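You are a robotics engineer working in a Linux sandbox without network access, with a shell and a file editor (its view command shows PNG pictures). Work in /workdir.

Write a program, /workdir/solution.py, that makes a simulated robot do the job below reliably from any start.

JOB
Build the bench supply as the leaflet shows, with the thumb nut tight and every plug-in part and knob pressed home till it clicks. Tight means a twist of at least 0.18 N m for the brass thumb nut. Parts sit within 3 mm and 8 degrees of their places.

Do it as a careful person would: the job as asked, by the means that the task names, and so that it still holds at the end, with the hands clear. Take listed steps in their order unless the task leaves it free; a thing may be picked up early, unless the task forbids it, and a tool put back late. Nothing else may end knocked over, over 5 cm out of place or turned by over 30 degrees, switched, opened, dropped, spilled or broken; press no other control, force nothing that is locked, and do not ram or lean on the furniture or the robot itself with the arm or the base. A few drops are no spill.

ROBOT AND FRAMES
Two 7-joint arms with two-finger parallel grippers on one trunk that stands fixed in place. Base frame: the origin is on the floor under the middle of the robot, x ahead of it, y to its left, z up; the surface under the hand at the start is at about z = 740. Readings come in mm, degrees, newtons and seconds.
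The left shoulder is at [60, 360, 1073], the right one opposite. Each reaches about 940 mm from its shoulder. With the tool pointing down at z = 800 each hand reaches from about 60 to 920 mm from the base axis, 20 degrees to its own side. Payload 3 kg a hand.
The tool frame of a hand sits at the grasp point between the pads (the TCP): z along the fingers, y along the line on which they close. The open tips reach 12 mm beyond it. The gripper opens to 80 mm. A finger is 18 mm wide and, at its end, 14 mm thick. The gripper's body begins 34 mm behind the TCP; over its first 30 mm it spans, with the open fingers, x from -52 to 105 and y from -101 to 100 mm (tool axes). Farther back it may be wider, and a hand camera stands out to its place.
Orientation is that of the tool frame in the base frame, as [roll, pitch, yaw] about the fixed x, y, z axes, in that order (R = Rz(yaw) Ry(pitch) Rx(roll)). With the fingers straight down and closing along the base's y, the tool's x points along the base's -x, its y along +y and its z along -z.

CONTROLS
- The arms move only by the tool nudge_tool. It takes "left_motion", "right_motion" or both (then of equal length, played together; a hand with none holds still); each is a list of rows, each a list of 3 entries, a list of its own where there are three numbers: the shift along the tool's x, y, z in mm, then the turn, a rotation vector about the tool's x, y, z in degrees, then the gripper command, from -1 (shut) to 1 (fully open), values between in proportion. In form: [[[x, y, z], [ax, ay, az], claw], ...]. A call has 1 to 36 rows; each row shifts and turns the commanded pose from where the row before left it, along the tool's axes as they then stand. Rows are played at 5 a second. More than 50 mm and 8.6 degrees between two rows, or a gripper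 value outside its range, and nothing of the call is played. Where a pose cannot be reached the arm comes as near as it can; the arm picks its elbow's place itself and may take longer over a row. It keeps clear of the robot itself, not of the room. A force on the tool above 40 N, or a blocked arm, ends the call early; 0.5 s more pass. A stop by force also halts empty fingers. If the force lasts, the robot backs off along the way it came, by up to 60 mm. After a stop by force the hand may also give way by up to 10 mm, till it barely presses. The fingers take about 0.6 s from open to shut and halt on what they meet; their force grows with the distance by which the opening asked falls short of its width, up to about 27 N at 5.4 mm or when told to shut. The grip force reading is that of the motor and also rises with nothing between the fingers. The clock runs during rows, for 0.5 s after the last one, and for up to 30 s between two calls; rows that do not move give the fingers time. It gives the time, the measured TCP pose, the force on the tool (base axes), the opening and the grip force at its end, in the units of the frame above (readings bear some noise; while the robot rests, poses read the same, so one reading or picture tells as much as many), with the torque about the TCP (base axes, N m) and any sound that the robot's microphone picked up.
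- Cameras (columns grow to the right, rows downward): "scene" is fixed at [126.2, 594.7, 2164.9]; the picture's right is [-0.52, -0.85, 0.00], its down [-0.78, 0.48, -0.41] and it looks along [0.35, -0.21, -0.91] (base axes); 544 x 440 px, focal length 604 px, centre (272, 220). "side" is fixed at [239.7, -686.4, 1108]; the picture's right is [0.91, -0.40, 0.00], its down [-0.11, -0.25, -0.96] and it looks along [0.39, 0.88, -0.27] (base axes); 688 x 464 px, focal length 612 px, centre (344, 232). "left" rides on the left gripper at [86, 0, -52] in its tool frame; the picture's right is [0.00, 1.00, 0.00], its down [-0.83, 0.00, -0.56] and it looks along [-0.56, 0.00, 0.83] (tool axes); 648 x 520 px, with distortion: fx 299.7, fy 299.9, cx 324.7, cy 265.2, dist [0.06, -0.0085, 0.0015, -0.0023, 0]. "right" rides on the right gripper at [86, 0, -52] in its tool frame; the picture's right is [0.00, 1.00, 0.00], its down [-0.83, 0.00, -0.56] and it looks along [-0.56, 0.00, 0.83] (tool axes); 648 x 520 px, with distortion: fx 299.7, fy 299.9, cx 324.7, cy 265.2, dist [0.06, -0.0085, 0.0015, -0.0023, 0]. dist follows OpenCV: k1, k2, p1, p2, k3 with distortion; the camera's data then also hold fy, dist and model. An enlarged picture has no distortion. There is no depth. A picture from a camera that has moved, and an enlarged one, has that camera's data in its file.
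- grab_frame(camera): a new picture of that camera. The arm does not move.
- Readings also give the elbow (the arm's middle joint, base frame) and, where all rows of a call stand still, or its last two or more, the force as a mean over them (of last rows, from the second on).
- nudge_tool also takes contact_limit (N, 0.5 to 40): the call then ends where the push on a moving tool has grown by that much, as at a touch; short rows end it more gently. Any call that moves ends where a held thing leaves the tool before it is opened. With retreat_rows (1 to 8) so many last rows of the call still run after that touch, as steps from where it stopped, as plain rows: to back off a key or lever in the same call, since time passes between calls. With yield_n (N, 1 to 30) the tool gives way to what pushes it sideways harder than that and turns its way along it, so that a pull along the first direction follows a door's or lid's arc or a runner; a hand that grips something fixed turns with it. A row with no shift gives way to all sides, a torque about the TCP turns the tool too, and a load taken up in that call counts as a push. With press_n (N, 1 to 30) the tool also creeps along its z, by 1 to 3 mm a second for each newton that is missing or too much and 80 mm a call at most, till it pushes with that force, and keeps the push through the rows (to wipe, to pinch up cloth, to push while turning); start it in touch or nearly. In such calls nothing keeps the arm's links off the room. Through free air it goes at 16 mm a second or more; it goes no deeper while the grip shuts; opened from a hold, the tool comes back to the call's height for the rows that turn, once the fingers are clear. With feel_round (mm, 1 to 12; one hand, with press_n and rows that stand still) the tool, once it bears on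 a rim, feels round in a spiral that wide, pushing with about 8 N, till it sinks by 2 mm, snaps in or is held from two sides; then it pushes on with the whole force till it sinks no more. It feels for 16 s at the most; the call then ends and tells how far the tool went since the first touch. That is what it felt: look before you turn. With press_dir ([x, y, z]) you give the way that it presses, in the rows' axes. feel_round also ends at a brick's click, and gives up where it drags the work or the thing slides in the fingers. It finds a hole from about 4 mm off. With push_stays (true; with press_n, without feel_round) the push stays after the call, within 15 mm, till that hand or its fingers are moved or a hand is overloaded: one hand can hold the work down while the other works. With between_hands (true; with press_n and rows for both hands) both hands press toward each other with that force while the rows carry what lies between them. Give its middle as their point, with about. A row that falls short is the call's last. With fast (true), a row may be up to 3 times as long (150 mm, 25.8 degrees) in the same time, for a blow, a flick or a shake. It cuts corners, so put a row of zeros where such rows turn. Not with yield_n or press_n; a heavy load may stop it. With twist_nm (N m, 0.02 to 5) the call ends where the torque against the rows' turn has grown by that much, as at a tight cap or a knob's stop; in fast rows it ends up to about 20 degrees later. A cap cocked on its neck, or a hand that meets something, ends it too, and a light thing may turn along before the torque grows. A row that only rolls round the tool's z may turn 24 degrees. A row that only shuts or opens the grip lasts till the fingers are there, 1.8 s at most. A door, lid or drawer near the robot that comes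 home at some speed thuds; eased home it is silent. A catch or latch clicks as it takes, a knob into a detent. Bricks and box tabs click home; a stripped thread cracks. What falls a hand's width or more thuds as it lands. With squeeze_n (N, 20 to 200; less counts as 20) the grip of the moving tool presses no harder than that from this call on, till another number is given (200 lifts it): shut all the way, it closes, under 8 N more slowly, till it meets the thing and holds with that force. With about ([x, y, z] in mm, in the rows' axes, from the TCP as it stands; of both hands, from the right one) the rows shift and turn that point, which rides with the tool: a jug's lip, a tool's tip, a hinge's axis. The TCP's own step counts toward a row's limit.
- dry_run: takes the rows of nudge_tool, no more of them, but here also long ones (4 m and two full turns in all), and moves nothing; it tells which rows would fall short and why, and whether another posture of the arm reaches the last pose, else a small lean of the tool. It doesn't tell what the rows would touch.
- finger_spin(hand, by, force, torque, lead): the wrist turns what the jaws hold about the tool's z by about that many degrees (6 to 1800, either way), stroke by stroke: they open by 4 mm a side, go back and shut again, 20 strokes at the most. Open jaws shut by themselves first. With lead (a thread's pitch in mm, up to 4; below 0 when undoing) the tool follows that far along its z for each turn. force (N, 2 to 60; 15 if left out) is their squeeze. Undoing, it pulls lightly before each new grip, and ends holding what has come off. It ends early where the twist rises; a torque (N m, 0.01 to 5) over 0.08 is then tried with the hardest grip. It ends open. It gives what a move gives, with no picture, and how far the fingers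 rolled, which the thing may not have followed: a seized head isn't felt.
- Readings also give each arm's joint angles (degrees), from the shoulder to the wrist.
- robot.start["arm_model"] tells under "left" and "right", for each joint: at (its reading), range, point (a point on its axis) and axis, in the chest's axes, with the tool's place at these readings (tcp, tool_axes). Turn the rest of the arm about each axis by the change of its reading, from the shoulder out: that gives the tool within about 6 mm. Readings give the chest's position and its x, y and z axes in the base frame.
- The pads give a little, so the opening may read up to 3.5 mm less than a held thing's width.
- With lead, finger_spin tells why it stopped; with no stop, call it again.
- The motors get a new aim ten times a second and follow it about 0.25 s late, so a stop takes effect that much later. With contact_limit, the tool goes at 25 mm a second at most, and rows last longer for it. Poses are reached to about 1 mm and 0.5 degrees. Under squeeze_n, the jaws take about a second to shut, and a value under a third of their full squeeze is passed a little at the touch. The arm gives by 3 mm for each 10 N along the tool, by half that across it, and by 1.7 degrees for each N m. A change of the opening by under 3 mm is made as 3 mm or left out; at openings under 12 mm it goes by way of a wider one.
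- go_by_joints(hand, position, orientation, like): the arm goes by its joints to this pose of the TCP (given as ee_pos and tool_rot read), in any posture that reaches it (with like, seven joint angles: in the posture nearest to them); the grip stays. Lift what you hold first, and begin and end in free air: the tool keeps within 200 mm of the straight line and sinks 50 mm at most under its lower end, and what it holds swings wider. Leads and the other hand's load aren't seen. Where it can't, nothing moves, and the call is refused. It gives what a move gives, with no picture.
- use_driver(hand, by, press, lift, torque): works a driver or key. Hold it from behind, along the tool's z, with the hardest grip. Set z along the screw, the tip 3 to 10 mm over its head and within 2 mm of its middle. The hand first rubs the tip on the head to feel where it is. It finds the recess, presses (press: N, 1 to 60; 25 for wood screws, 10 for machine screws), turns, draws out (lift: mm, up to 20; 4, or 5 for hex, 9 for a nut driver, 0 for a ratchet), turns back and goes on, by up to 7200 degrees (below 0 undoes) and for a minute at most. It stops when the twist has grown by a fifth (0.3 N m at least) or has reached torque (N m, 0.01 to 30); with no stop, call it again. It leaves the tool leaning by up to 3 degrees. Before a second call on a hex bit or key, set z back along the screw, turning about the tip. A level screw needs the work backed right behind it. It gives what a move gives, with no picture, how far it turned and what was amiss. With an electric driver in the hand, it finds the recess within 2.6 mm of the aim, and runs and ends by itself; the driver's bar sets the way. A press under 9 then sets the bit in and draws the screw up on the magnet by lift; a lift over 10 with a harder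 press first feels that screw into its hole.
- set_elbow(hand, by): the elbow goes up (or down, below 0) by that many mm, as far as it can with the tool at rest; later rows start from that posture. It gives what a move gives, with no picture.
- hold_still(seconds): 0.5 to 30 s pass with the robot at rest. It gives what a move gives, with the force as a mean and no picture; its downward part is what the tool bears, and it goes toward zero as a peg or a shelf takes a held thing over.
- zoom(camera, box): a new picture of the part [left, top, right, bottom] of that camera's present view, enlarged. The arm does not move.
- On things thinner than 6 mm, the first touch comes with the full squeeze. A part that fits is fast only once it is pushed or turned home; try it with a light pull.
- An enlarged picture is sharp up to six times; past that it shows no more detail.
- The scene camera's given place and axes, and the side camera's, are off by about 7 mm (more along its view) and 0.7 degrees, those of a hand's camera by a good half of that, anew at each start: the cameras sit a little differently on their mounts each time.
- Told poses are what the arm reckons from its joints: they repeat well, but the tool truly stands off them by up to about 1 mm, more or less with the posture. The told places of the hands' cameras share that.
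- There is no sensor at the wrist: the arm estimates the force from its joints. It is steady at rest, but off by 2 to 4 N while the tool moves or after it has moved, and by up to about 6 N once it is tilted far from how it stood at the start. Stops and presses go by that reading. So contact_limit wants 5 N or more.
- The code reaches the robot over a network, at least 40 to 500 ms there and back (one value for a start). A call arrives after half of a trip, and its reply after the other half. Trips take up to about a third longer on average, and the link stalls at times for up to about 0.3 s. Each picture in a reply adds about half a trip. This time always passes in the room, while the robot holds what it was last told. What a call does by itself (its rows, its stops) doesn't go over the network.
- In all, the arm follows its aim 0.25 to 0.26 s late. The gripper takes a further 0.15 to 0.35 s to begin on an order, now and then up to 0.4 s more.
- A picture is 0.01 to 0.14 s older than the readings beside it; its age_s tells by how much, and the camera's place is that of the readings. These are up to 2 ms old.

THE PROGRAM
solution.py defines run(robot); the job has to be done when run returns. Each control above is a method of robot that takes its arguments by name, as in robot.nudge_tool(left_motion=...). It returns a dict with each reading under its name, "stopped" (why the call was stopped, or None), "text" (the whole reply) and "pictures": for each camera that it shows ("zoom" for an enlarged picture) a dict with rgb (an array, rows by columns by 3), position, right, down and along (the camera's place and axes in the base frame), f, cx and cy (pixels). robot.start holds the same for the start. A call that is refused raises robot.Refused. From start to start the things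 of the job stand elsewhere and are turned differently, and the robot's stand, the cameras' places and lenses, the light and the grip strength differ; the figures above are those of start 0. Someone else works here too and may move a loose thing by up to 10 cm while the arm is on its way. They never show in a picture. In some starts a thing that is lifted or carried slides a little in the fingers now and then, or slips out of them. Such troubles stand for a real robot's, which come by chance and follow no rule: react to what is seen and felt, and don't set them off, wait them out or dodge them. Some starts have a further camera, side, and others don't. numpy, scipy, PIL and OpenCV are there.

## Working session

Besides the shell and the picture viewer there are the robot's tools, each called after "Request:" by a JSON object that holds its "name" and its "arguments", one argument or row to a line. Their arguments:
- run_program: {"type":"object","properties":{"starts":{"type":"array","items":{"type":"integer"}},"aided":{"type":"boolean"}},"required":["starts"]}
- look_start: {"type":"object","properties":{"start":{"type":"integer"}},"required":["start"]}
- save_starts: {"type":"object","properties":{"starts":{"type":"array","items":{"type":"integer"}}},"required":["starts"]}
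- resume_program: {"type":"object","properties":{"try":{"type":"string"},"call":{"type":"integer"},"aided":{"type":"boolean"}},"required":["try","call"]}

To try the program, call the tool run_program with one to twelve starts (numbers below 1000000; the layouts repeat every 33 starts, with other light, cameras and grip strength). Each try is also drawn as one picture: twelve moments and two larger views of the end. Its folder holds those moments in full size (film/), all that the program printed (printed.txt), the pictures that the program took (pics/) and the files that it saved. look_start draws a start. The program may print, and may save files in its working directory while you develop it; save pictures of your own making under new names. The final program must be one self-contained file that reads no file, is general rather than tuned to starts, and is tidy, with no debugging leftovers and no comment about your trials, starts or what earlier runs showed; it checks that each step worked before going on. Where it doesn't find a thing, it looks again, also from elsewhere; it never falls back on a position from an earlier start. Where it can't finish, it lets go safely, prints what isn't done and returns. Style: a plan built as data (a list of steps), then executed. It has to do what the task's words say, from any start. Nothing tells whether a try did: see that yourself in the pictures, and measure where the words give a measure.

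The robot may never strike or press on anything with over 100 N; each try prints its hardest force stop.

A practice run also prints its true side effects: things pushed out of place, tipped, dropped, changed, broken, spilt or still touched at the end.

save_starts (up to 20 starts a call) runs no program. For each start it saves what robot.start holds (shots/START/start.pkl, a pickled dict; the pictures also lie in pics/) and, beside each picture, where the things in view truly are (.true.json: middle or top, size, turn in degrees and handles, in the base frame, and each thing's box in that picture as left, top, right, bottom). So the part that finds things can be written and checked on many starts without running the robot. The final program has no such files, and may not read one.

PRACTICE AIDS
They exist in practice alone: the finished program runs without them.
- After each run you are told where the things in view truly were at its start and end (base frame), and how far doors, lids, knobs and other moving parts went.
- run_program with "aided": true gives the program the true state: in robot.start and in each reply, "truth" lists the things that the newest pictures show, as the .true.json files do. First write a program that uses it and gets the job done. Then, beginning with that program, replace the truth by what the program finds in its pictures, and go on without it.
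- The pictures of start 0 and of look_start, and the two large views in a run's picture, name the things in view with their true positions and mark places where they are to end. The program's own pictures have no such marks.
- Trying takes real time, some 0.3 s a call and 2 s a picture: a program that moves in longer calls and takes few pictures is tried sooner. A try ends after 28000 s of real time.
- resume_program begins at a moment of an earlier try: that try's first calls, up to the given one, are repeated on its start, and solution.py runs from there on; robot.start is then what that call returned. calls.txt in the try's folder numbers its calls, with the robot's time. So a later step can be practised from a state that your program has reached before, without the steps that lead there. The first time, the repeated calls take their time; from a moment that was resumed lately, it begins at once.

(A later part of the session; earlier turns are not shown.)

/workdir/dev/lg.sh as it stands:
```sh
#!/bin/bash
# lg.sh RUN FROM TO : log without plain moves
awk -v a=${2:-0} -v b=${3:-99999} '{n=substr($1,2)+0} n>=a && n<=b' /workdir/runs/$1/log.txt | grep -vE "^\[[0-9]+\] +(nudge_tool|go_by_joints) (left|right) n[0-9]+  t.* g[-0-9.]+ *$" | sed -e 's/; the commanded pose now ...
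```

```bash
cd /workdir && W=260 bash dev/lg.sh 023_start13 135 165; echo; W=260 bash dev/lg.sh 023_start16 160 188
```

```text
[135] left n5 {'press_n': 6, 'press_dir': [0.07, 0.01, 1.0]} t207 p[675.3 297.3 831.4] r[-179.5 4.2 170.5] F[-5.3 0.3 5.6] o26.6 g38.2 
[136] finger_spin left n0 {'hand': 'left', 'by': 1800, 'force': 15, 'torque': 0.25, 'lead': 1.0} t275 p[676.4 297.1 830. ] r[-178.1 -3.8 -49.8] F[-2.5 -0.3 0.8] M[-0.12, -0.21, -0.04] o41.6 g0.1 fingers rolled: 1120.0 | strokes: 7
[137] left n18 t276 p[676.8 297.3 830.4] r[-177.6 -2.7 -76.2] F[-1.1 -0.1 0.3] o41.6 g0.2 left hand out of reach, approached as far as the arm can: row 4 (row 4: joint 7 at its end (1 is at the shoulder); short by 0.0 mm and 7.0 degrees)
[138] left n15 t277 p[676.9 297.2 830.1] r[-177.7 -2.7 -76.2] F[-1.4 0.7 -0.9] o41.6 g0.1 left hand out of reach, approached as far as the arm can: row 1 (row 1: joint 7 at its end (1 is at the shoulder); short by 0.0 mm and 8.0 degrees)
[139] left n15 t278 p[676.8 296.9 830.2] r[-177.7 -2.7 -76.2] F[-1.4 0.4 -0.6] o41.6 g0.0 left hand out of reach, approached as far as the arm can: row 1 (row 1: joint 7 at its end (1 is at the shoulder); short by 0.0 mm and 8.0 degrees)
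[140] left n15 t279 p[676.8 297. 830.2] r[-177.7 -2.7 -76.2] F[-1.4 0.4 -0.6] o41.6 g0.0 left hand out of reach, approached as far as the arm can: row 1 (row 1: joint 7 at its end (1 is at the shoulder); short by 0.0 mm and 8.0 degrees)
[141] left n15 t280 p[676.8 296.9 830.2] r[-177.7 -2.7 -76.2] F[-1.4 0.4 -0.6] o41.6 g0.2 left hand out of reach, approached as far as the arm can: row 1 (row 1: joint 7 at its end (1 is at the shoulder); short by 0.0 mm and 8.0 degrees)
[142] left n15 t280 p[676.8 296.9 830.2] r[-177.7 -2.7 -76.2] F[-1.5 0.3 -0.6] o41.6 g0.1 left hand out of reach, approached as far as the arm can: row 1 (row 1: joint 7 at its end (1 is at the shoulder); short by 0.0 mm and 8.0 degrees)
[143] finger_spin left n0 {'hand': 'left', 'by': 1800, 'force': 15, 'torque': 0.25, 'lead': 1.0} t344 p[676.1 297.1 830.6] r[-178.8 -3.3 -56. ] F[-2.2 -1.4 -0.9] M[-0.13, -0.42, -0.12] o41.6 g0.0 fingers rolled: 880.0 | strokes: 6
[144] left n18 t347 p[676.4 296.8 830.1] r[-178.3 -2.8 -76.1] F[-1.9 -0.4 -0.2] o41.6 g0.0 left hand out of reach, approached as far as the arm can: row 3 (row 3: joint 7 at its end (1 is at the shoulder); short by 0.0 mm and 3.0 degrees)
[145] left n15 t348 p[676.3 296.9 830.1] r[-178.3 -2.9 -76.1] F[-1.9 -0.3 0.4] o41.6 g0.1 left hand out of reach, approached as far as the arm can: row 1 (row 1: joint 7 at its end (1 is at the shoulder); short by 0.0 mm and 8.0 degrees)
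[146] left n15 t349 p[676.3 296.9 830.1] r[-178.3 -2.9 -76.1] F[-2. -0.2 0.4] o41.6 g0.1 left hand out of reach, approached as far as the arm can: row 1 (row 1: joint 7 at its end (1 is at the shoulder); short by 0.0 mm and 8.0 degrees)
[147] left n15 t350 p[676.3 296.9 830. ] r[-178.3 -2.8 -76.1] F[-1.9 -0.3 0.4] o41.6 g0.1 left hand out of reach, approached as far as the arm can: row 1 (row 1: joint 7 at its end (1 is at the shoulder); short by 0.0 mm and 8.0 degrees)
[148] left n15 t350 p[676.3 296.9 830.1] r[-178.3 -2.8 -76.1] F[-2. -0.3 0.5] o41.6 g0.1 left hand out of reach, approached as far as the arm can: row 1 (row 1: joint 7 at its end (1 is at the shoulder); short by 0.0 mm and 8.0 degrees)
[149] left n15 t351 p[676.3 296.9 830.1] r[-178.3 -2.8 -76.1] F[-2. -0.2 0.4] o41.6 g0.2 left hand out of reach, approached as far as the arm can: row 1 (row 1: joint 7 at its end (1 is at the shoulder); short by 0.0 mm and 8.0 degrees)
[150] finger_spin left n0 {'hand': 'left', 'by': 1800, 'force': 15, 'torque': 0.25, 'lead': 1.0} t413 p[676.3 297.3 831.1] r[-178.6 -2.8 -76. ] F[-1.3 0.6 -1.2] M[-0.33, -0.19, -0.12] o42.7 g0.1 fingers rolled: 342.0 | strokes: 8
[151] left n15 t414 p[676.3 297.3 831.1] r[-178.6 -2.8 -76. ] F[-1.3 0.6 -1.2] o42.7 g0.2 left hand out of reach, approached as far as the arm can: row 1 (row 1: joint 7 at its end (1 is at the shoulder); short by 0.0 mm and 8.0 degrees)
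[152] left n15 t415 p[676.3 297.3 831.1] r[-178.6 -2.8 -76. ] F[-1.3 0.7 -1.2] o42.7 g0.1 left hand out of reach, approached as far as the arm can: row 1 (row 1: joint 7 at its end (1 is at the shoulder); short by 0.0 mm and 8.0 degrees)
[153] left n15 t416 p[676.3 297.3 831.1] r[-178.6 -2.8 -76. ] F[-1.4 0.6 -1.2] o42.7 g0.0 left hand out of reach, approached as far as the arm can: row 1 (row 1: joint 7 at its end (1 is at the shoulder); short by 0.0 mm and 8.0 degrees)
[154] left n15 t416 p[676.3 297.3 831.1] r[-178.6 -2.8 -76. ] F[-1.4 0.6 -1.2] o42.7 g0.2 left hand out of reach, approached as far as the arm can: row 1 (row 1: joint 7 at its end (1 is at the shoulder); short by 0.0 mm and 8.0 degrees)
[155] left n15 t417 p[676.3 297.3 831.1] r[-178.6 -2.8 -76. ] F[-1.4 0.7 -1.2] o42.7 g0.0 left hand out of reach, approached as far as the arm can: row 1 (row 1: joint 7 at its end (1 is at the shoulder); short by 0.0 mm and 8.0 degrees)
[156] left n15 t418 p[676.3 297.3 831.1] r[-178.6 -2.8 -76. ] F[-1.3 0.7 -1.3] o42.7 g0.1 left hand out of reach, approached as far as the arm can: row 1 (row 1: joint 7 at its end (1 is at the shoulder); short by 0.0 mm and 8.0 degrees)
[156] !! thumb nut: the left hand falls short of its aim
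[156] == recover thumb nut real 663s
[158] left n5 {'contact_limit': 15} t420 p[676.4 297.4 837.4] r[-178.6 -2.9 -76. ] F[-1.5 0.6 -1.3] o42.7 g0.1 left hand out of reach, approached as far as the arm can: row 1 (row 1: joint 7 at its end (1 is at the shoulder); short by 6.0 mm and 0.0 degrees)
[160] left n4 {'contact_limit': 15} t424 p[676.1 297.9 881.1] r[-178.6 -2.9 -76. ] F[-0.5 -0.1 0.8] o52.5 g0.1 
[161] == pick thumb nut real 666s
[161] plan pick left top w28 lean0 c1.0 at [676.7 296.9 825.5] g[-0. 0. 9.8] 1.7s
[161] !! thumb nut: no clear way for the left hand
[161] == recover thumb nut real 668s
[163] == pick thumb nut real 670s
[163] plan pick left top w28 lean0 c1.0 at [676.7 296.9 825.5] g[-0. 0. 9.8] 1.6s
[163] !! thumb nut: no clear way for the left hand
[163] == recover thumb nut real 672s
[165] == pick thumb nut real 674s
[165] plan pick left top w28 lean0 c1.0 at [676.7 296.9 825.5] g[-0. 0. 9.8] 1.6s
[165] !! thumb nut: no clear way for the left hand
[165] == recover thumb nut real 676s

[160] left n15 t402 p[674.5 348. 829.5] r[-178.9 -1.1 -71.8] F[-0.4 0.8 -1.8] o41.8 g0.2 left hand out of reach, approached as far as the arm can: row 1 (row 1: joint 7 at its end (1 is at the shoulder); short by 0.0 mm and 8.0 degrees)
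[161] left n15 t404 p[674.5 348. 829.5] r[-178.9 -1.1 -71.8] F[-0.3 0.8 -1.8] o41.8 g0.1 left hand out of reach, approached as far as the arm can: row 1 (row 1: joint 7 at its end (1 is at the shoulder); short by 0.0 mm and 8.0 degrees)
[162] left n15 t405 p[674.5 348. 829.5] r[-178.9 -1.1 -71.8] F[-0.2 0.9 -1.8] o41.8 g0.0 left hand out of reach, approached as far as the arm can: row 1 (row 1: joint 7 at its end (1 is at the shoulder); short by 0.0 mm and 8.0 degrees)
[163] left n15 t406 p[674.5 348. 829.5] r[-178.9 -1.1 -71.8] F[-0.3 0.8 -1.8] o41.8 g0.1 left hand out of reach, approached as far as the arm can: row 1 (row 1: joint 7 at its end (1 is at the shoulder); short by 0.0 mm and 8.0 degrees)
[164] left n15 t407 p[674.5 348. 829.5] r[-178.9 -1.1 -71.8] F[-0.3 0.9 -1.7] o41.8 g0.1 left hand out of reach, approached as far as the arm can: row 1 (row 1: joint 7 at its end (1 is at the shoulder); short by 0.0 mm and 8.0 degrees)
[165] finger_spin left n0 {'hand': 'left', 'by': 1800, 'force': 15, 'torque': 0.25, 'lead': 1.0} t470 p[674.7 347.8 826.9] r[-179.2 -1.4 -51.8] F[0.5 0.7 0.9] M[-0.05, 0.05, -0.05] o41.8 g0.0 fingers rolled: 880.0 | strokes: 6
[166] left n17 t471 p[674.6 348.2 826.9] r[-179. -1.5 -71.7] F[ 0.5 1.9 -1. ] o41.8 g0.1 left hand out of reach, approached as far as the arm can: row 3 (row 3: joint 7 at its end (1 is at the shoulder); short by 0.0 mm and 4.0 degrees)
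[167] left n15 t473 p[674.7 347.6 826.9] r[-179. -1.4 -71.7] F[-0.7 1. 0.5] o41.8 g0.0 left hand out of reach, approached as far as the arm can: row 1 (row 1: joint 7 at its end (1 is at the shoulder); short by 0.0 mm and 8.0 degrees)
[168] left n15 t474 p[674.7 347.6 826.9] r[-179. -1.4 -71.7] F[-0.7 1. 0.5] o41.8 g0.0 left hand out of reach, approached as far as the arm can: row 1 (row 1: joint 7 at its end (1 is at the shoulder); short by 0.0 mm and 8.0 degrees)
[169] left n15 t475 p[674.7 347.6 826.9] r[-179. -1.4 -71.7] F[-0.6 1. 0.5] o41.8 g0.0 left hand out of reach, approached as far as the arm can: row 1 (row 1: joint 7 at its end (1 is at the shoulder); short by 0.0 mm and 8.0 degrees)
[170] left n15 t476 p[674.7 347.6 826.9] r[-179. -1.4 -71.7] F[-0.7 0.9 0.5] o41.8 g0.1 left hand out of reach, approached as far as the arm can: row 1 (row 1: joint 7 at its end (1 is at the shoulder); short by 0.0 mm and 8.0 degrees)
[171] left n15 t477 p[674.8 347.6 826.9] r[-179. -1.4 -71.7] F[-0.7 1. 0.5] o41.8 g0.1 left hand out of reach, approached as far as the arm can: row 1 (row 1: joint 7 at its end (1 is at the shoulder); short by 0.0 mm and 8.0 degrees)
[172] finger_spin left n0 {'hand': 'left', 'by': 1800, 'force': 15, 'torque': 0.25, 'lead': 1.0} t545 p[674.6 348.3 827.3] r[179.8 1.5 108.1] F[-0.2 0.5 0.8] M[-0.12, -0.07, 0.08] o42.8 g0.0 the twist at the wrist rose to the torque asked for fingers rolled: 5
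[174] finger_spin left n0 {'hand': 'left', 'by': 1800, 'force': 15, 'torque': 0.25, 'lead': 1.0} t580 p[674.6 348.3 828.3] r[180. -0.1 -13.9] F[-0.1 0.9 0.9] M[-0.11, -0.15, -0.1] o42.7 g0.1 the twist at the wrist rose to the torque asked for fingers rolled: 3
[175] left n22 t583 p[675.6 348.4 827.9] r[179.9 -0.3 -71.7] F[-1.2 0. 3.4] o42.7 g0.1 left hand out of reach, approached as far as the arm can: row 8 (row 8: joint 7 at its end (1 is at the shoulder); short by 0.0 mm and 6.0 degrees)
[176] left n15 t584 p[675.7 348. 827.6] r[179.9 -0.3 -71.7] F[-1.1 1.4 3.7] o42.7 g0.1 left hand out of reach, approached as far as the arm can: row 1 (row 1: joint 7 at its end (1 is at the shoulder); short by 0.0 mm and 8.0 degrees)
[177] left n15 t585 p[675.7 348. 827.6] r[179.9 -0.3 -71.7] F[-1.2 1.5 3.7] o42.7 g0.1 left hand out of reach, approached as far as the arm can: row 1 (row 1: joint 7 at its end (1 is at the shoulder); short by 0.0 mm and 8.0 degrees)
[178] left n15 t586 p[675.7 348. 827.6] r[179.9 -0.3 -71.7] F[-1.1 1.4 3.7] o42.7 g0.0 left hand out of reach, approached as far as the arm can: row 1 (row 1: joint 7 at its end (1 is at the shoulder); short by 0.0 mm and 8.0 degrees)
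[179] left n15 t587 p[675.7 348. 827.6] r[179.9 -0.3 -71.7] F[-1.1 1.4 3.6] o42.7 g0.1 left hand out of reach, approached as far as the arm can: row 1 (row 1: joint 7 at its end (1 is at the shoulder); short by 0.0 mm and 8.0 degrees)
[180] left n15 t588 p[675.7 348. 827.6] r[179.9 -0.3 -71.7] F[-1.2 1.4 3.7] o42.7 g0.0 left hand out of reach, approached as far as the arm can: row 1 (row 1: joint 7 at its end (1 is at the shoulder); short by 0.0 mm and 8.0 degrees)
[182] left n12 t592 p[674.7 347.5 827.5] r[179.9 -0.3 -71.8] F[-3.2 -1.2 0.8] o26.7 g22.6 left hand out of reach, approached as far as the arm can: row 1 (row 1: joint 7 at its end (1 is at the shoulder); short by 0.0 mm and 4.0 degrees)
[184] left n4 {'contact_limit': 15} t597 p[674.7 348.3 872.5] r[180. -0.1 -71.5] F[-1. 1.8 -0.1] o38.8 g0.0 
[185] home thumb nut True 0.70 [ 0.2 1. 0.8 0.1 -1.7 0.1] err[ 1.7 -0.9 1. ] tilt 0.2/0
[185] == pick fan real 847s
[185] plan pick left other w64 lean0 c9.1 at [451.5 33.1 756.1] g[-7.2 0. -0. ] 0.8s
[185] !! fan: no clear way for the left hand
[185] == recover fan real 848s
[187] == pick fan real 850s
[187] plan pick left other w64 lean0 c9.1 at [451.5 33.1 756.1] g[-7.2 0. -0. ] 0.4s
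[187] !! fan: no clear way for the left hand
[187] == recover fan real 851s
```

```bash
cd /workdir && cat src/d_arm.py src/g_room.py dev/hook.py dev/replay.py
```

```text
# ---------------------------------------------------------------- arms

class Linkage:
    """An arm's kinematics, to foresee what it reaches and in which posture."""

    def __init__(self, model, chest):
        self.zero = np.array(model['at'], float)
        self.low, self.high = np.array(model['range'], float).T
        self.points = carry(chest, model['point'])
        self.axes = unit(model['axis']) @ chest[:3, :3].T
        self.tool = chest @ frame(Rotation.from_matrix(np.transpose(model['tool_axes'])).as_matrix(),
                                  model['tcp'])

    def forward(self, joints):
        """The tool's pose, and a point and the axis of each joint."""
        moved, points, axes = np.eye(4), [], []
        for point, axis, by in zip(self.points, self.axes, joints - self.zero):
            points.append(moved[:3, :3] @ point + moved[:3, 3])
            axes.append(moved[:3, :3] @ axis)
            joint = turn(axis, by)
            joint[:3, 3] = point - joint[:3, :3] @ point
            moved = moved @ joint
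        return moved @ self.tool, np.array(points), np.array(axes)

    def slack(self, joints):
        return np.minimum(joints - self.low, self.high - joints)

    def descend(self, goal, joints, ease=0.6):
        """Joint angles for a pose, near the given ones; ease draws the elbow up and off the limits."""
        joints = np.array(joints, float)
        for _ in range(60):
            pose, points, axes = self.forward(joints)
            spin = cv2.Rodrigues(goal[:3, :3] @ pose[:3, :3].T)[0].ravel()
            miss = np.r_[(goal[:3, 3] - pose[:3, 3]) / 300, spin]
            jacobian = np.vstack([np.cross(axes, pose[:3, 3] - points).T / 300, axes.T])
            spread = jacobian.T @ np.linalg.inv(jacobian @ jacobian.T + 1e-3 * np.eye(6))
            wish = np.maximum(self.low + 20 - joints, 0) - np.maximum(joints - self.high + 20, 0)
            wish[2] -= 0.25 * joints[2]
            free = np.linalg.svd(jacobian)[2][-1]
            step = np.degrees(spread @ miss) + ease * free * (free @ wish)
            step *= min(1, 20 / (abs(step).max() + 1e-9))
            before, joints = joints, np.clip(joints + step, self.low + 4, self.high - 4)
            if abs(joints - before).max() < 0.08:
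                break
        return joints if np.linalg.norm(miss) < 0.005 else None

    def solve(self, goal, near=None):
        """The most comfortable posture for a pose, or None if it is out of reach."""
        if near is not None:
            return self.descend(goal, near)
        wrist = goal[:3, 3] - 210 * goal[:3, 2] - self.points[0]
        if np.linalg.norm(wrist) > 830:
            return None
        bearing = np.degrees(np.arctan2(wrist[1], wrist[0])) * self.axes[0, 2]
        seed = np.array([bearing, 10, 0, 120, 0, 50, 0.0])
        pose, _, axes = self.forward(seed)
        roll = (heading(goal) - heading(pose)) * np.sign(axes[6, 2])
        rolls = [r for r in roll + 360 * np.arange(-2, 3) if self.low[6] - 50 < r < self.high[6] + 50]
        found = [self.descend(goal, np.r_[seed[:6], np.clip(r, self.low[6] + 8, self.high[6] - 8)])
                 for r in rolls]
        return min((q for q in found if q is not None), key=self.strain, default=None)

    def strain(self, joints):
        """How near a posture comes to the limits, the stretch and a low elbow; 0 is easy."""
        cramp = np.maximum(1 - self.slack(joints) / 22, 0).sum()
        return cramp + max(68 - joints[3], 0) / 28 + max(abs(joints[2]) - 30, 0) / 40




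# ---------------------------------------------------------------- room for the hands

TIP = 12.3


def hand_boxes(inner, outer, load=None):
    """Boxes round a hand whose jaws move between two openings, with what lies behind each.

    Gives their middles and half sizes in the tool's frame; load is points that ride with it."""
    boxes = [((-x, -y, -280), (x, y, z)) for x, y, z in ((22, 103, -32), (27, 104, -50), (34, 106, -70), (78, 78, -112))]
    boxes += [((low, -19, -260), (high, 19, z)) for low, high, z in ((-54, 0, -42), (0, 69, -62), (69, 110, -46))]
    for side in (-1, 1):
        for x, thick, z in ((9, 14.5, TIP), (10, 21, -5), (10.5, 27, -13)):
            near, far = sorted((side * inner / 2, side * (outer / 2 + thick)))
            boxes.append(((-x, near, -40), (x, far, z)))
    if load is not None:
        boxes.append((load.min(0), load.max(0)))
    low, high = np.array(boxes, np.float32).transpose(1, 0, 2)
    return (low + high) / 2, (high - low) / 2


def fingertips(tool, width):
    """The corners of the fingers' ends as they close on something of a given width."""
    return carry(tool, [(x, y * (width / 2 + out), TIP) for x in (-9, 9) for y in (-1, 1) for out in (1, 16)])


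def on_fingertips(tool, point):
    """A tool's pose, shifted so that the lowest of its shut fingertips lies at a point."""
    return frame(tool[:3, :3], point) @ shift(9 * np.clip(10 * tool[2, 0], -1, 1), 0, -TIP)


def room_between(tool, boxes, other_tools, other_boxes):
    """The least distance between one hand and the other in each of its poses."""
    others = inverse(tool) @ other_tools
    own = np.broadcast_to(np.eye(3), (len(others), 3, 3))
    theirs = others[:, :3, :3].transpose(0, 2, 1)
    axes = np.concatenate([own, theirs, unit(np.cross(own[:, :, None], theirs[:, None]).reshape(-1, 9, 3))], 1)
    turned = axes @ others[:, :3, :3]
    apart = (axes @ boxes[0].T)[..., None] - (turned @ other_boxes[0].T + axes @ others[:, :3, 3:])[:, :, None]
    spans = (abs(axes) @ boxes[1].T)[..., None] + (abs(turned) @ other_boxes[1].T)[:, :, None]
    real = np.linalg.norm(axes, axis=2)[..., None, None] > 0.5
    return np.where(real, abs(apart) - spans, -1e3).max(1).min((1, 2))


class Obstacles:
    """Points on things, and planes (normal and offset) that the hands keep in front of."""

    def __init__(self, points, planes=()):
        self.points, self.planes = np.float32(points).reshape(-1, 3), np.reshape(planes, (-1, 4))

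    def near(self, point, radius):
        return Obstacles(self.points[np.linalg.norm(self.points[:, :2] - point[:2], axis=1) < radius], self.planes)

    def room(self, tool, boxes, enough=8.0):
        """How far the boxes of a hand stay from everything, up to enough."""
        middles, halves = boxes
        facing = self.planes[:, :3] @ tool[:3, :3]
        offsets = self.planes[:, :3] @ tool[:3, 3] + self.planes[:, 3]
        room = (facing @ middles.T - abs(facing) @ halves.T + offsets[:, None]).min(initial=enough)
        points = np.float32(tool[:3, :3].T) @ (self.points - np.float32(tool[:3, 3])).T
        points = points[:, points[2] < (middles + halves)[:, 2].max() + enough]
        for middle, half in zip(middles, halves):
            close = points[:, abs(points[0] - middle[0]) < half[0] + enough]
            room = (abs(close - middle[:, None]) - half[:, None]).max(0).min(initial=room)
        return room


@dataclass(eq=False)
class Part:
    """A part and its pose, which is None while it is held or has not been found."""
    kind: Kind
    pose: np.ndarray = None
    seated: bool = False
    setbacks: int = 0


class Bench:
    """What is known of where things are. snags are points where the fingers met something."""

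    def __init__(self, kinds):
        self.parts = [Part(kind) for kind in kinds]
        self.board = self.mat = self.leaflet = None
        self.snags = np.zeros((0, 3))

    @property
    def table(self):
        return 740 if self.board is None else self.board[2, 3] - 28

    def placed(self, without=None):
        return [part for part in self.parts if part.pose is not None and part is not without]

    def obstacles(self, without=None):
        things = [(BOARD, self.board), (MAT, self.mat), (SILL, self.mat)]
        things += [(part.kind.shape, part.pose) for part in self.placed(without)]
        planes = [(0, 0, 1, -self.table)]
        if self.leaflet is not None:
            things += [(LEAFLET, self.leaflet @ shift(-4, y, 4)) for y in (-6, 6)]
        if self.mat is not None:
            planes += [np.r_[-self.mat[:3, k], self.mat[:3, k] @ self.mat[:3, 3] + wall] for k, wall in enumerate(WALLS)]
        points = [carry(pose, shape.surface) for shape, pose in things if pose is not None]
        return Obstacles(np.vstack(points + [self.snags]), planes)

    def ground(self, parts=None):
        """The bench with some of the parts on it: the seated ones unless others are given."""
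        parts = [part for part in self.parts if part.seated] if parts is None else parts
        things = [(BOARD.solids, self.board), (MAT.solids, self.mat)]
        return Ground(self.table, things + [(part.kind.shape.solids, part.pose) for part in parts])

    def mask(self, view, part=None, at=None, fittings=True, loose=True):
        """Masks the fingers and known things other than a part; those behind a point at are left."""
        things = [([*LEAFLET.solids, LEAFLET_FOOT], self.leaflet, 3)]
        things += [(STANDS, self.mat, 0.3)] + [(FITTINGS, self.board, 0.3)] * fittings
        things += [(other.kind.shape.solids, other.pose, 0.7) for other in self.placed(part) if loose or other.seated]
        eye = view.pose[:3, 3]
        depth = np.inf if at is None else np.linalg.norm(at[:2] - eye[:2]) - 4
        view.unhide()
        view.hide(finger_solids(view.opening), view.tool, 1.5)
        for solids, pose, margin in things:
            if pose is not None:
                view.hide([solid for solid in solids
                           if np.linalg.norm(carry(pose, solid.corners.mean(0))[:2] - eye[:2]) < depth], pose, margin)
        return view

    def move_board(self, pose):
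        for part in self.parts:
            if part.seated:
                part.pose = pose @ inverse(self.board) @ part.pose
        self.board = pose
# ======== dev hook
import pickle, time, io, base64, zlib, sys, traceback
np.set_printoptions(precision=1, suppress=True, linewidth=200)
class DEV: n=0; job=None; views=[]; t0=time.time(); last=None; verbose=False; pics=0; events=[]; truth={}
NAME={'ring transformer':'ring transformer','clamp disc':'clamp disc','brass thumb nut':'thumb nut','finned regulator':'regulator','fan cassette':'fan','blue capacitor':'capacitor','square rectifier':'rectifier','orange relay':'relay','red blade fuse':'red fuse','blue blade fuse':'blue fuse','yellow blade fuse':'yellow fuse'}
LOG=open('log.txt','w')
_print=print
def log(*a): _print(f'[{DEV.n}]',*a,file=LOG,flush=True)
def say(*a): _print(f'[{DEV.n}]',*a); log(*a)
class Proxy:
    def __init__(s,robot,start): s.robot=robot; s.start=start; s.Refused=robot.Refused
    def __getattr__(s,name):
        f=getattr(s.robot,name)
        def g(**k):
            try: r=f(**k)
            except s.Refused as e: DEV.n+=1; log('!! REFUSED',name,str(e)[:300]); raise
            DEV.n+=1
            if r.get('truth'): DEV.truth=r['truth']
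            if name!='zoom':
                h=k.get('hand') or ('left' if 'left_motion' in k else 'right')
                o={a:(np.round(b,2).tolist() if a=='press_dir' else b) for a,b in k.items() if 'motion' not in a and name!='go_by_joints'}
                extra=[l for l in r['text'].split('\n') if l.strip() and not l.startswith(('stopped','left_','right_','chest','t:','left joints','right joints','stops so far'))]
                log(f"   {name} {h} n{len(k.get(h+'_motion',[]))} {o or ''} t{r['t']:.0f} p{np.array(r[h+'_ee_pos'])} r{np.array(r[h+'_tool_rot'])} F{np.array(r[h+'_wrist_force'])}{' M'+str(r[h+'_moment']) if name=='finger_spin' or 'twist_nm' in k else ''} q{np.int32(r[h+'_joint angles']) if name=='go_by_joints' else ''} o{r[h+'_opening']} g{r[h+'_grasp_force']}",r['stopped'] or '',' | '.join(extra))
            else: DEV.pics+=1
            return r
        return g
def overlay(v,items,g=0.7):
    im=(255*(v.rgb/255.)**g).astype(np.uint8); im[v.free==0]=(im[v.free==0]*0.6).astype(np.uint8)
    for shape,pose,col in items:
        sh,_=shape.edges_from((inverse(pose)@v.pose)[:3,3]); P=carry(pose,shape.edge[sh]); P=P[carry(inverse(v.pose),P)[:,2]>10]
        for u in v.project(P):
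            if abs(u).max()<5000: cv2.circle(im,tuple(np.int32((u+.5)*16-8)),14,col,-1,cv2.LINE_AA,4)
    return im
def snap(name,views,items):
    for i,v in enumerate(views): cv2.imwrite(f'o{DEV.n:04d}_{name.replace(" ","")}{i}.jpg',overlay(v,items)[:,:,::-1],[1,85])
def err(kind,pose,axes=None):
    c=[t for t in DEV.truth if NAME.get(t['name'])==kind.name]
    if not c: return ''
    t=min(c,key=lambda t:np.linalg.norm(pose[:3,3]-t['centre'])); e=pose[:3,3]-t['centre']
    if axes is not None: e=e@axes[:3,:3]
    return f"err{e} tilt {angle(pose[:3,2],Z):.1f}/{t['tilt']}"
_look=Arm.look
def look(self,*a,**k):
    v=_look(self,*a,**k); v.n=DEV.n; DEV.last=v
    DEV.views.append(dict(n=DEV.n,side=self.side,tool=v.tool,opening=v.opening,lens=v.lens,mount=self.camera.mount,tint=self.camera.tint,truth=DEV.truth,other=self.other.pose,other_opening=self.other.opening)); return v
Arm.look=look
def event(what,**k): DEV.events.append(dict(what=what,n=DEV.n,**k))
_held=search_held
def search_held(kind,views,guess,tool,spread):
    t=time.time(); s=_held(kind,views,guess,tool,spread)
    d=step_of(inverse(frame(tool[:3,:3],guess[:3,3]))@s.pose@inverse(guess)@frame(tool[:3,:3],guess[:3,3]))
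    log(f'held {kind.name} {s.quality:.2f}/{s.support:.2f} moved {d}',err(kind,s.pose,tool),f'{time.time()-t:.1f}s')
    event('held',kind=kind.name,views=[v.n for v in views],guess=guess,tool=tool,spread=spread,pose=s.pose,state=state())
    snap('held_'+kind.name,views,[(kind.shape,s.pose,(255,0,255))]); return s
_examine=Lookout.examine
_search=search_part
def search_part(kind,views,spot,ground,guess=None):
    s=_search(kind,views,spot,ground,guess)
    if guess is not None:
        log(f'part {kind.name} {s.quality:.2f}/{s.support:.2f} at {s.pose[:3,3]} moved {np.array(gap(guess,s.pose))}',err(kind,s.pose)); snap('part_'+kind.name,views[-1:],[(kind.shape,s.pose,(255,0,255))])
        event('part',kind=kind.name,views=[v.n for v in views],guess=guess,pose=s.pose,state=state())
    return s
def examine(self,part,views):
    r=_examine(self,part,views); log('  settled',part.pose[:3,3],err(part.kind,part.pose)); return r
Lookout.examine=examine
_find=find_parts
def find_parts(kinds,views,corners,ground,mirages):
    t=time.time(); T=_find(kinds,views,corners,ground,mirages)
    log(f'find {len(T)}/{len(kinds)} {time.time()-t:.0f}s:','; '.join(f'{s.kind.name[:9]} {s.worth:.2f} {s.pose[:3,3].round()} t{angle(s.pose[:3,2],Z):.0f}' for s in T))
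    event('find',kinds=[k.name for k in kinds],views=[v.n for v in views],corners=corners,state=state())
    snap('find',views,[(s.kind.shape,s.pose,(255,0,255)) for s in T]); return T
def wrap(obj,name,show):
    f=obj[name] if isinstance(obj,dict) else getattr(obj,name)
    def g(*a,**k):
        t=time.time(); r=f(*a,**k); log(name,show(r,*a,**k),f'{time.time()-t:.1f}s'); return r
    if isinstance(obj,dict): obj[name]=g
    else: setattr(obj,name,g)
def pz(p): return 'None' if p is None else f'{p[:3,3]} yaw {heading(p):.1f}'
for nm in ('calibrate','find_board','find_mat','find_leaflet'): wrap(globals(),nm,lambda r,*a:f'{pz(r[0])} {r[1]:.2f}')
wrap(globals(),'sight_fingers',lambda r,v:f'{r:.2f} {v[0].camera.mount[:3,3]}')
_cb=Lookout.check_board
def check_board(self,view):
    before=self.bench.board; st=state(); r=refine(BOARD,[self.past_load(view)],before,(2,2,1.5,.3,.3,.6),(2.5,1.5,.9,.6,.4))
    log('board',pz(r[0]),f'{r[1]:.2f}'); event('board',views=[view.n],pose=r[0],state=st)
    if r[1]<0.75: snap('board',[view],[(BOARD,r[0],(255,0,255))])
    return _cb(self,view)
Lookout.check_board=check_board
_ih=Lookout.is_home
def is_home(self,part,seat):
    r=_ih(self,part,seat); s=refine(part.kind.shape,[self.bench.mask(DEV.last,part,seat[:3,3])],seat,(1,1,2,2,2,2),(2.5,1.5,1,.7))[1]
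    log('home',part.kind.name,r,f'{s:.2f}',step_of(inverse(seat)@part.pose),err(part.kind,seat)); event('home',kind=part.kind.name,views=[DEV.n],seat=seat,state=state())
    snap('home_'+part.kind.name,[DEV.last],[(part.kind.shape,seat,(255,0,255))]); return r
Lookout.is_home=is_home
def ch(c): return 'NONE' if not c else f'{c.arm.side} {c.grasp.entry} w{c.grasp.width:.0f} lean{angle(c.tool[:3,2],-Z):.0f} c{c.cost:.1f} at {c.tool[:3,3]} g{c.grasp.pose[:3,3]}'
_pick=Planner.pick
def ppick(self,pose,ground,*a,**k):
    t=time.time(); c=_pick(self,pose,ground,*a,**k)
    if not a: log('plan pick',ch(c),f'{time.time()-t:.1f}s')
    return c
Planner.pick=ppick
wrap(Planner,'put_down',lambda r,*a:ch(r))
wrap(Planner,'snatch',lambda r,*a:ch(r))
wrap(Planner,'drag',lambda r,*a:r and f'{r.arm.side} by {r.by} lean {angle(r.tool[:3,2],-Z):.0f} at {r.tool[:3,3]}')
def state():
    j=DEV.job; b=j.bench
    return dict(board=b.board,mat=b.mat,leaflet=b.leaflet,parts=[{k:v for k,v in vars(p).items() if k!='kind'} for p in b.parts],
      arms=[dict(mount=a.camera.mount,tint=a.camera.tint,claw=a.claw,hold=a.hold,up=a.up,unsure=a.unsure,load=b.parts.index(a.load) if a.load else None) for a in (j.left,j.right)],n=DEV.n,step=DEV.step,readings={k:v for k,v in j.left.readings.items() if k.startswith(('left_','right_'))})
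STATES={}; DEV.step=0
def dump(): pickle.dump(dict(states=STATES,views=DEV.views,events=DEV.events,start=DEV.start),open('dev.pkl','wb'))
def stage(name):
    f=getattr(Job,name)
    def g(self,*a,**k):
        STATES[DEV.n]=state(); log('==',name,PLAN[DEV.step].kind.name if DEV.step<len(PLAN) else '',f'real {time.time()-DEV.t0:.0f}s'); return f(self,*a,**k)
    setattr(Job,name,g)
for nm in ('pick','hand_over','put_down','fit','recover','make_room','drag','let_go','finish'): stage(nm)
_co=Job.carry_out
def carry_out(self,step):
    DEV.step=[s is step for s in PLAN].index(True)
    if DEV.step<FIRST: return
    if DEV.step>=LAST: raise SystemExit
    try: return _co(self,step)
    finally: dump()
Job.carry_out=carry_out
_init=Job.__init__
def init(self,*a): _init(self,*a); DEV.job=self
Job.__init__=init
_run=run
FIRST,LAST,RESUME,RESUMES=0,99,None,[]
def print(*a): (say if str(a[0]).startswith('Stopped') else log)('!!',*a)
FINAL=True
def final_look():
    j=DEV.job; b=j.bench; out=[]
    for yaw in (0,70):
        j.left.travel(j.left.vantage(b.board[:3,3],270,30,[yaw])); v=j.left.look(b.board[:3,3],165); out.append(v)
        cv2.imwrite(f'final{yaw}.jpg',(255*(v.rgb/255.)**.7).astype(np.uint8)[::-1,::-1,::-1])
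    event('final',views=[v.n for v in out],state=state()); j.left.park()
def restore(self):
    j=DEV.job; b=j.bench; s=RESUME['state']; b.board,b.mat,b.leaflet=s['board'],s['mat'],s['leaflet']
    for p,d in zip(b.parts,s['parts']): vars(p).update(d)
    for a,d in zip((j.left,j.right),s['arms']):
        a.camera.mount,a.camera.tint,a.claw,a.hold=d['mount'],d['tint'],d['claw'],d['hold']; a.load=None if d['load'] is None else b.parts[d['load']]
        a.readings.update(s['readings']); a.unsure=d.get('unsure',False); a.up=d.get('up',-Z)
    j.left.play(j.left.still(1))
def run(robot):
    global FIRST,RESUME
    start=robot.start; DEV.now=start
    if start.get('t',1)>0:
        near=lambda r:sum(np.linalg.norm(np.subtract(r['state']['readings'][k],start[k])) for k in ('left_ee_pos','right_ee_pos')) if 'left_ee_pos' in start else 0
        RESUME=min(RESUMES,key=near)
    if RESUME:
        start=RESUME['start']; DEV.n=RESUME['state']['n']; FIRST=RESUME['state']['step']; Lookout.set_up=restore
        for p in start['pictures'].values(): p['rgb']=np.zeros(p['shape'],np.uint8)
    DEV.start={**start,'pictures':{k:{**{a:b for a,b in p.items() if a!='rgb'},'shape':p['rgb'].shape} for k,p in start['pictures'].items()}}
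    P=Proxy(robot,start)
    try:
        _run(P)
        if FINAL: final_look()
    except SystemExit: pass
    except Exception: say(traceback.format_exc()[-330:])
    finally: dump(); say(f'real {time.time()-DEV.t0:.0f}s, {DEV.pics} pictures')
from tools import *
KINDS={s.kind.name:s.kind for s in PLAN}
class Run:
    def __init__(s,name):
        s.dir=sorted(glob.glob(f'/workdir/runs/{name}*'.replace('/*','')))[0]; s.d=pickle.load(open(s.dir+'/dev.pkl','rb')); s.info={v['n']:v for v in s.d['views']}; s.events=s.d['events']; s.states=s.d['states']
        s.files=dict(zip(sorted(s.info),sorted(glob.glob(s.dir+'/pics/*_zoom.png'),key=lambda f:int(f.split('/')[-1].split('_')[0]))[-len(s.info):]))
    def bench(s,st):
        b=Bench([x.kind for x in PLAN]); b.board,b.mat,b.leaflet=st['board'],st['mat'],st['leaflet']
        for p,d in zip(b.parts,st['parts']): vars(p).update(d)
        return b
    def view(s,n,st=None):
        i=s.info[n]; a=st['arms'][i['side']=='right'] if st else i
        L=i['lens']; v=View(dict(rgb=np.ascontiguousarray(cv2.imread(s.files[n])[:,:,::-1]),f=L[0,0],cx=L[0,2],cy=L[1,2]),Camera(a['mount'],a['tint']),i['tool'],i['opening']); v.n=n; v.info=i; return v
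    def job(s,st):
        start=dict(s.d['start']); start['pictures']={k:{**p,'rgb':np.zeros(p['shape'],np.uint8)} for k,p in start['pictures'].items()}
        class R: pass
        r=R(); r.start=start; j=Job(r,PLAN); b=j.bench; b.board,b.mat,b.leaflet=st['board'],st['mat'],st['leaflet']
        for p,d in zip(b.parts,st['parts']): vars(p).update(d)
        for a,d in zip((j.left,j.right),st['arms']):
            a.camera.mount,a.camera.tint,a.claw,a.hold=d['mount'],d['tint'],d['claw'],d['hold']; a.load=None if d['load'] is None else b.parts[d['load']]
            if 'readings' in st: a.readings.update(st['readings'])
        return j
    def ev(s,what,n=None): return [e for e in s.events if e['what']==what and (n is None or e['n']==n)]
```

```bash
cd /workdir && W=230 bash dev/lg.sh 023_start8 66 111; echo; W=230 bash dev/lg.sh 023_start6 270 345
```

```text
[67] == pick ring transformer real 237s
[67] plan pick left top w56 lean29 c2.2 at [780.1 748.8 761.7] g[ 0. -3.1 7.3] 2.7s
[69] part ring transformer 0.77/0.98 at [782.1 750.1 754.6] moved [ 0.8 158.4] err[-0.9 0.1 0.6] tilt 0.1/0
[69] settled [782.3 750.2 754.4] err[-0.7 0.2 0.4] tilt 0.0/0
[69] plan pick left top w56 lean30 c2.2 at [780. 748. 761.7] g[ 0. -3.1 7.3] 0.5s
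[71] part ring transformer 0.73/0.92 at [782.1 749.8 752.7] moved [1.7 1.7] err[-0.9 -0.2 -1.3] tilt 1.3/0
[71] part ring transformer 0.79/0.93 at [782.4 750.2 754.2] moved [1.6 1.3] err[-0.6 0.2 0.2] tilt 0.2/0
[71] settled [782.4 750.2 754.2] err[-0.6 0.2 0.2] tilt 0.1/0
[71] plan pick left top w56 lean30 c1.9 at [780.2 748. 761.5] g[ 0. -3.1 7.3] 0.7s
[74] left n6 {'contact_limit': 8} t131 p[780.4 748. 762.1] r[179.7 -30.1 45.1] F[-3. 1.7 -2. ] o62.0 g0.0 
[77] held ring transformer 0.70/0.99 moved [ 0. 0. -0.1 -0.1 -0.1 -0.1] err[ 0.1 -0.1 -1.2] tilt 0.3/0 0.2s
[77] == fit ring transformer real 256s
[82] held ring transformer 0.66/0.97 moved [-0. -0. 0. -0.1 0.5 0. ] err[ 0.3 -0.5 0.2] tilt 0.7/0 0.1s
[82] board [615.8 244. 767.8] yaw -90.0 0.88
[83] left n2 {'contact_limit': 10} t142 p[678.5 347.7 853.9] r[-179.8 -30. -170.4] F[-2.5 0.1 -4.7] o55.8 g26.1 
[84] held ring transformer 0.66/0.98 moved [ 0. 0. -0. -0.1 0.1 0. ] err[0.5 0.1 0.1] tilt 0.4/0 0.1s
[84] board [615.8 243.9 767.9] yaw -89.9 0.88
[88] left n36 {'contact_limit': 7} t154 p[677.6 347. 791.5] r[-179.6 -29.4 -170.5] F[-1. 6.2 -3.3] o55.8 g25.7 
[89] left n2 {'contact_limit': 7} t154 p[678.1 347. 790.9] r[-179.7 -29.5 -170.4] F[-1.1 6.5 -2.4] o55.8 g25.4 
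[92] left n4 {'contact_limit': 15} t160 p[699. 351. 830.5] r[-179.4 -29.6 -170.6] F[-1.8 1.6 -1.5] o62.7 g0.1 
[93] home ring transformer True 0.95 [-0.2 0.6 -0.1 -0.2 -0.5 -0.5] err[ 0.7 -0. -0.2] tilt 0.1/0
[93] == pick clamp disc real 287s
[93] plan pick NONE 1.1s
[93] snatch left askew w22 lean20 c1.6 at [845.5 575.1 759.7] g[ 0.5 -0.2 13.7] 4.8s
[97] part clamp disc 0.73/0.93 at [846.3 575.7 746.1] moved [ 0.5 55.1] err[ 0.3 -0.3 0.1] tilt 0.2/0
[97] settled [846.4 575.9 745.8] err[ 0.4 -0.1 -0.2] tilt 0.1/0
[97] plan pick NONE 0.4s
[97] snatch left askew w22 lean20 c1.7 at [845.9 575.8 759.7] g[ 0.5 0.2 14. ] 2.9s
[100] part clamp disc 0.55/0.96 at [846.9 575.8 746.3] moved [ 0.7 161. ] err[ 0.9 -0.2 0.3] tilt 0.6/0
[100] part clamp disc 0.68/0.92 at [846. 575.5 746.7] moved [ 1. 150.2] err[ 0. -0.5 0.7] tilt 0.4/0
[100] settled [846.1 575.6 746.6] err[ 0.1 -0.4 0.6] tilt 0.2/0
[100] plan pick NONE 0.4s
[100] snatch left askew w22 lean20 c2.2 at [849.8 575.6 761.6] g[-3.6 -0.1 15. ] 3.1s
[105] left n6 {'contact_limit': 8} t184 p[849.1 575.5 762.1] r[-179.9 20.1 -179.7] F[-0.7 2.2 -0.5] o27.7 g0.0 
[107] == let_go clamp disc real 317s
[107] !! clamp disc: no clear way for the left hand
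[107] == recover clamp disc real 317s
[109] == let_go clamp disc real 319s
[109] !! clamp disc: no clear way for the left hand
[109] == recover clamp disc real 320s
[111] == let_go clamp disc real 322s
[111] !! clamp disc: no clear way for the left hand
[111] == recover clamp disc real 322s

[270] right n6 {'contact_limit': 8} t754 p[ 464.7 -111.8 765.8] r[167.1 9.3 129.3] F[-0.6 -1. -0.9] o46.5 g0.1 
[273] held regulator 0.23/0.99 moved [-0.6 0.7 0.4 -0. -1.2 0.3] err[-0.7 0.3 -0.3] tilt 79.4/79 0.3s
[273] == hand_over regulator real 1173s
[277] held regulator 0.01/0.94 moved [ 0.1 -0. -0.1 -0.3 0.2 -0. ] err[-0.4 -0.1 -0.7] tilt 44.4/44 0.1s
[280] held regulator 0.45/0.98 moved [-0.5 0.3 0.2 -0.3 -0.8 0. ] err[-0.4 0.2 0.4] tilt 43.6/44 0.1s
[282] left n6 {'contact_limit': 8} t774 p[399.7 54.3 834.3] r[179.4 -43.5 -89.9] F[-0.4 0.8 0.6] o46.5 g0.1 
[285] right n4 {'contact_limit': 15} t780 p[400.4 -8.7 849.2] r[-179.9 44.4 -89.7] F[-1.9 -0.5 -1.1] o47.4 g0.1 
[288] held regulator 0.55/0.96 moved [-0. -0.1 0.2 0.1 -0.2 -0.1] err[-0.5 0.3 -0.7] tilt 43.3/44 0.1s
[288] == fit regulator real 1197s
[292] held regulator 0.06/0.98 moved [ 0.1 -0.1 -0. 0.1 1. 0. ] err[-0.1 -0. 0.2] tilt 1.1/1 0.1s
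[292] board [615.1 195.2 768.8] yaw -89.7 0.86
[293] left n2 {'contact_limit': 10} t794 p[675.8 150.4 829. ] r[-179.8 0.3 179.8] F[ 0.2 -0.1 1.5] o23.9 g0.0 stopped in row 2 (left hand): the held thing left the tool; the commanded pose is now the measured one 
[293] !! regulator: the left hand was stopped: stopped in row 2 (left hand): the held thing left the tool; the commanded pose is now the measured one
[293] == recover regulator real 1205s
[298] find 0/1 0s: 
[298] find 1/1 2s: regulator 0.39 [587. 142. 797.] t80
[299] == pick regulator real 1212s
[299] plan pick right side w22 lean8 c3.1 at [590. 156.4 812.3] g[-18.1 0. -11.6] 3.0s
[304] part regulator -0.24/0.37 at [589.5 139.4 800.3] moved [ 5.1 10.4] err[-85.5 -11.6 11.3] tilt 75.2/0
[310] find 1/1 1s: regulator 0.65 [504. 303. 779.] t116
[310] find 0/0 0s: 
[310] !! regulator: the regulator is not where it was seen
[310] == recover regulator real 1228s
[312] == pick regulator real 1229s
[312] plan pick right side w22 lean6 c5.0 at [505.9 293.1 800.3] g[-14.8 0. -17.9] 6.4s
[316] part regulator 0.26/0.36 at [507.4 302.6 779.3] moved [ 3.1 30.6] err[-167.6 87.6 -8.7] tilt 88.3/0
[322] find 1/1 2s: regulator 0.48 [500. 384. 767.] t96
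[322] find 1/1 2s: regulator 0.47 [498. 292. 791.] t121
[322] !! regulator: the regulator is not where it was seen
[322] == recover regulator real 1252s
[324] == pick regulator real 1254s
[324] plan pick right side w22 lean19 c3.6 at [490.5 285.7 811.9] g[-14.8 0. -17.9] 22.3s
[328] part regulator 0.26/0.83 at [488.2 284.3 775.9] moved [19.5 38.4] err[-186.8 69.3 -12.1] tilt 112.5/0
[334] find 1/1 2s: regulator 0.59 [478. 152. 770.] t88
[334] find 1/1 3s: regulator 0.58 [478. 153. 771.] t88
[334] !! regulator: the regulator is not where it was seen
[334] == recover regulator real 1296s
[336] == pick regulator real 1298s
[336] plan pick right side w22 lean9 c1.9 at [475.3 139.3 785.7] g[-15.3 0. -13. ] 0.5s
[340] part regulator 0.04/0.49 at [479.5 141.2 778.5] moved [ 14. 104.8] err[-195.5 -9.8 -10.5] tilt 106.9/0
```

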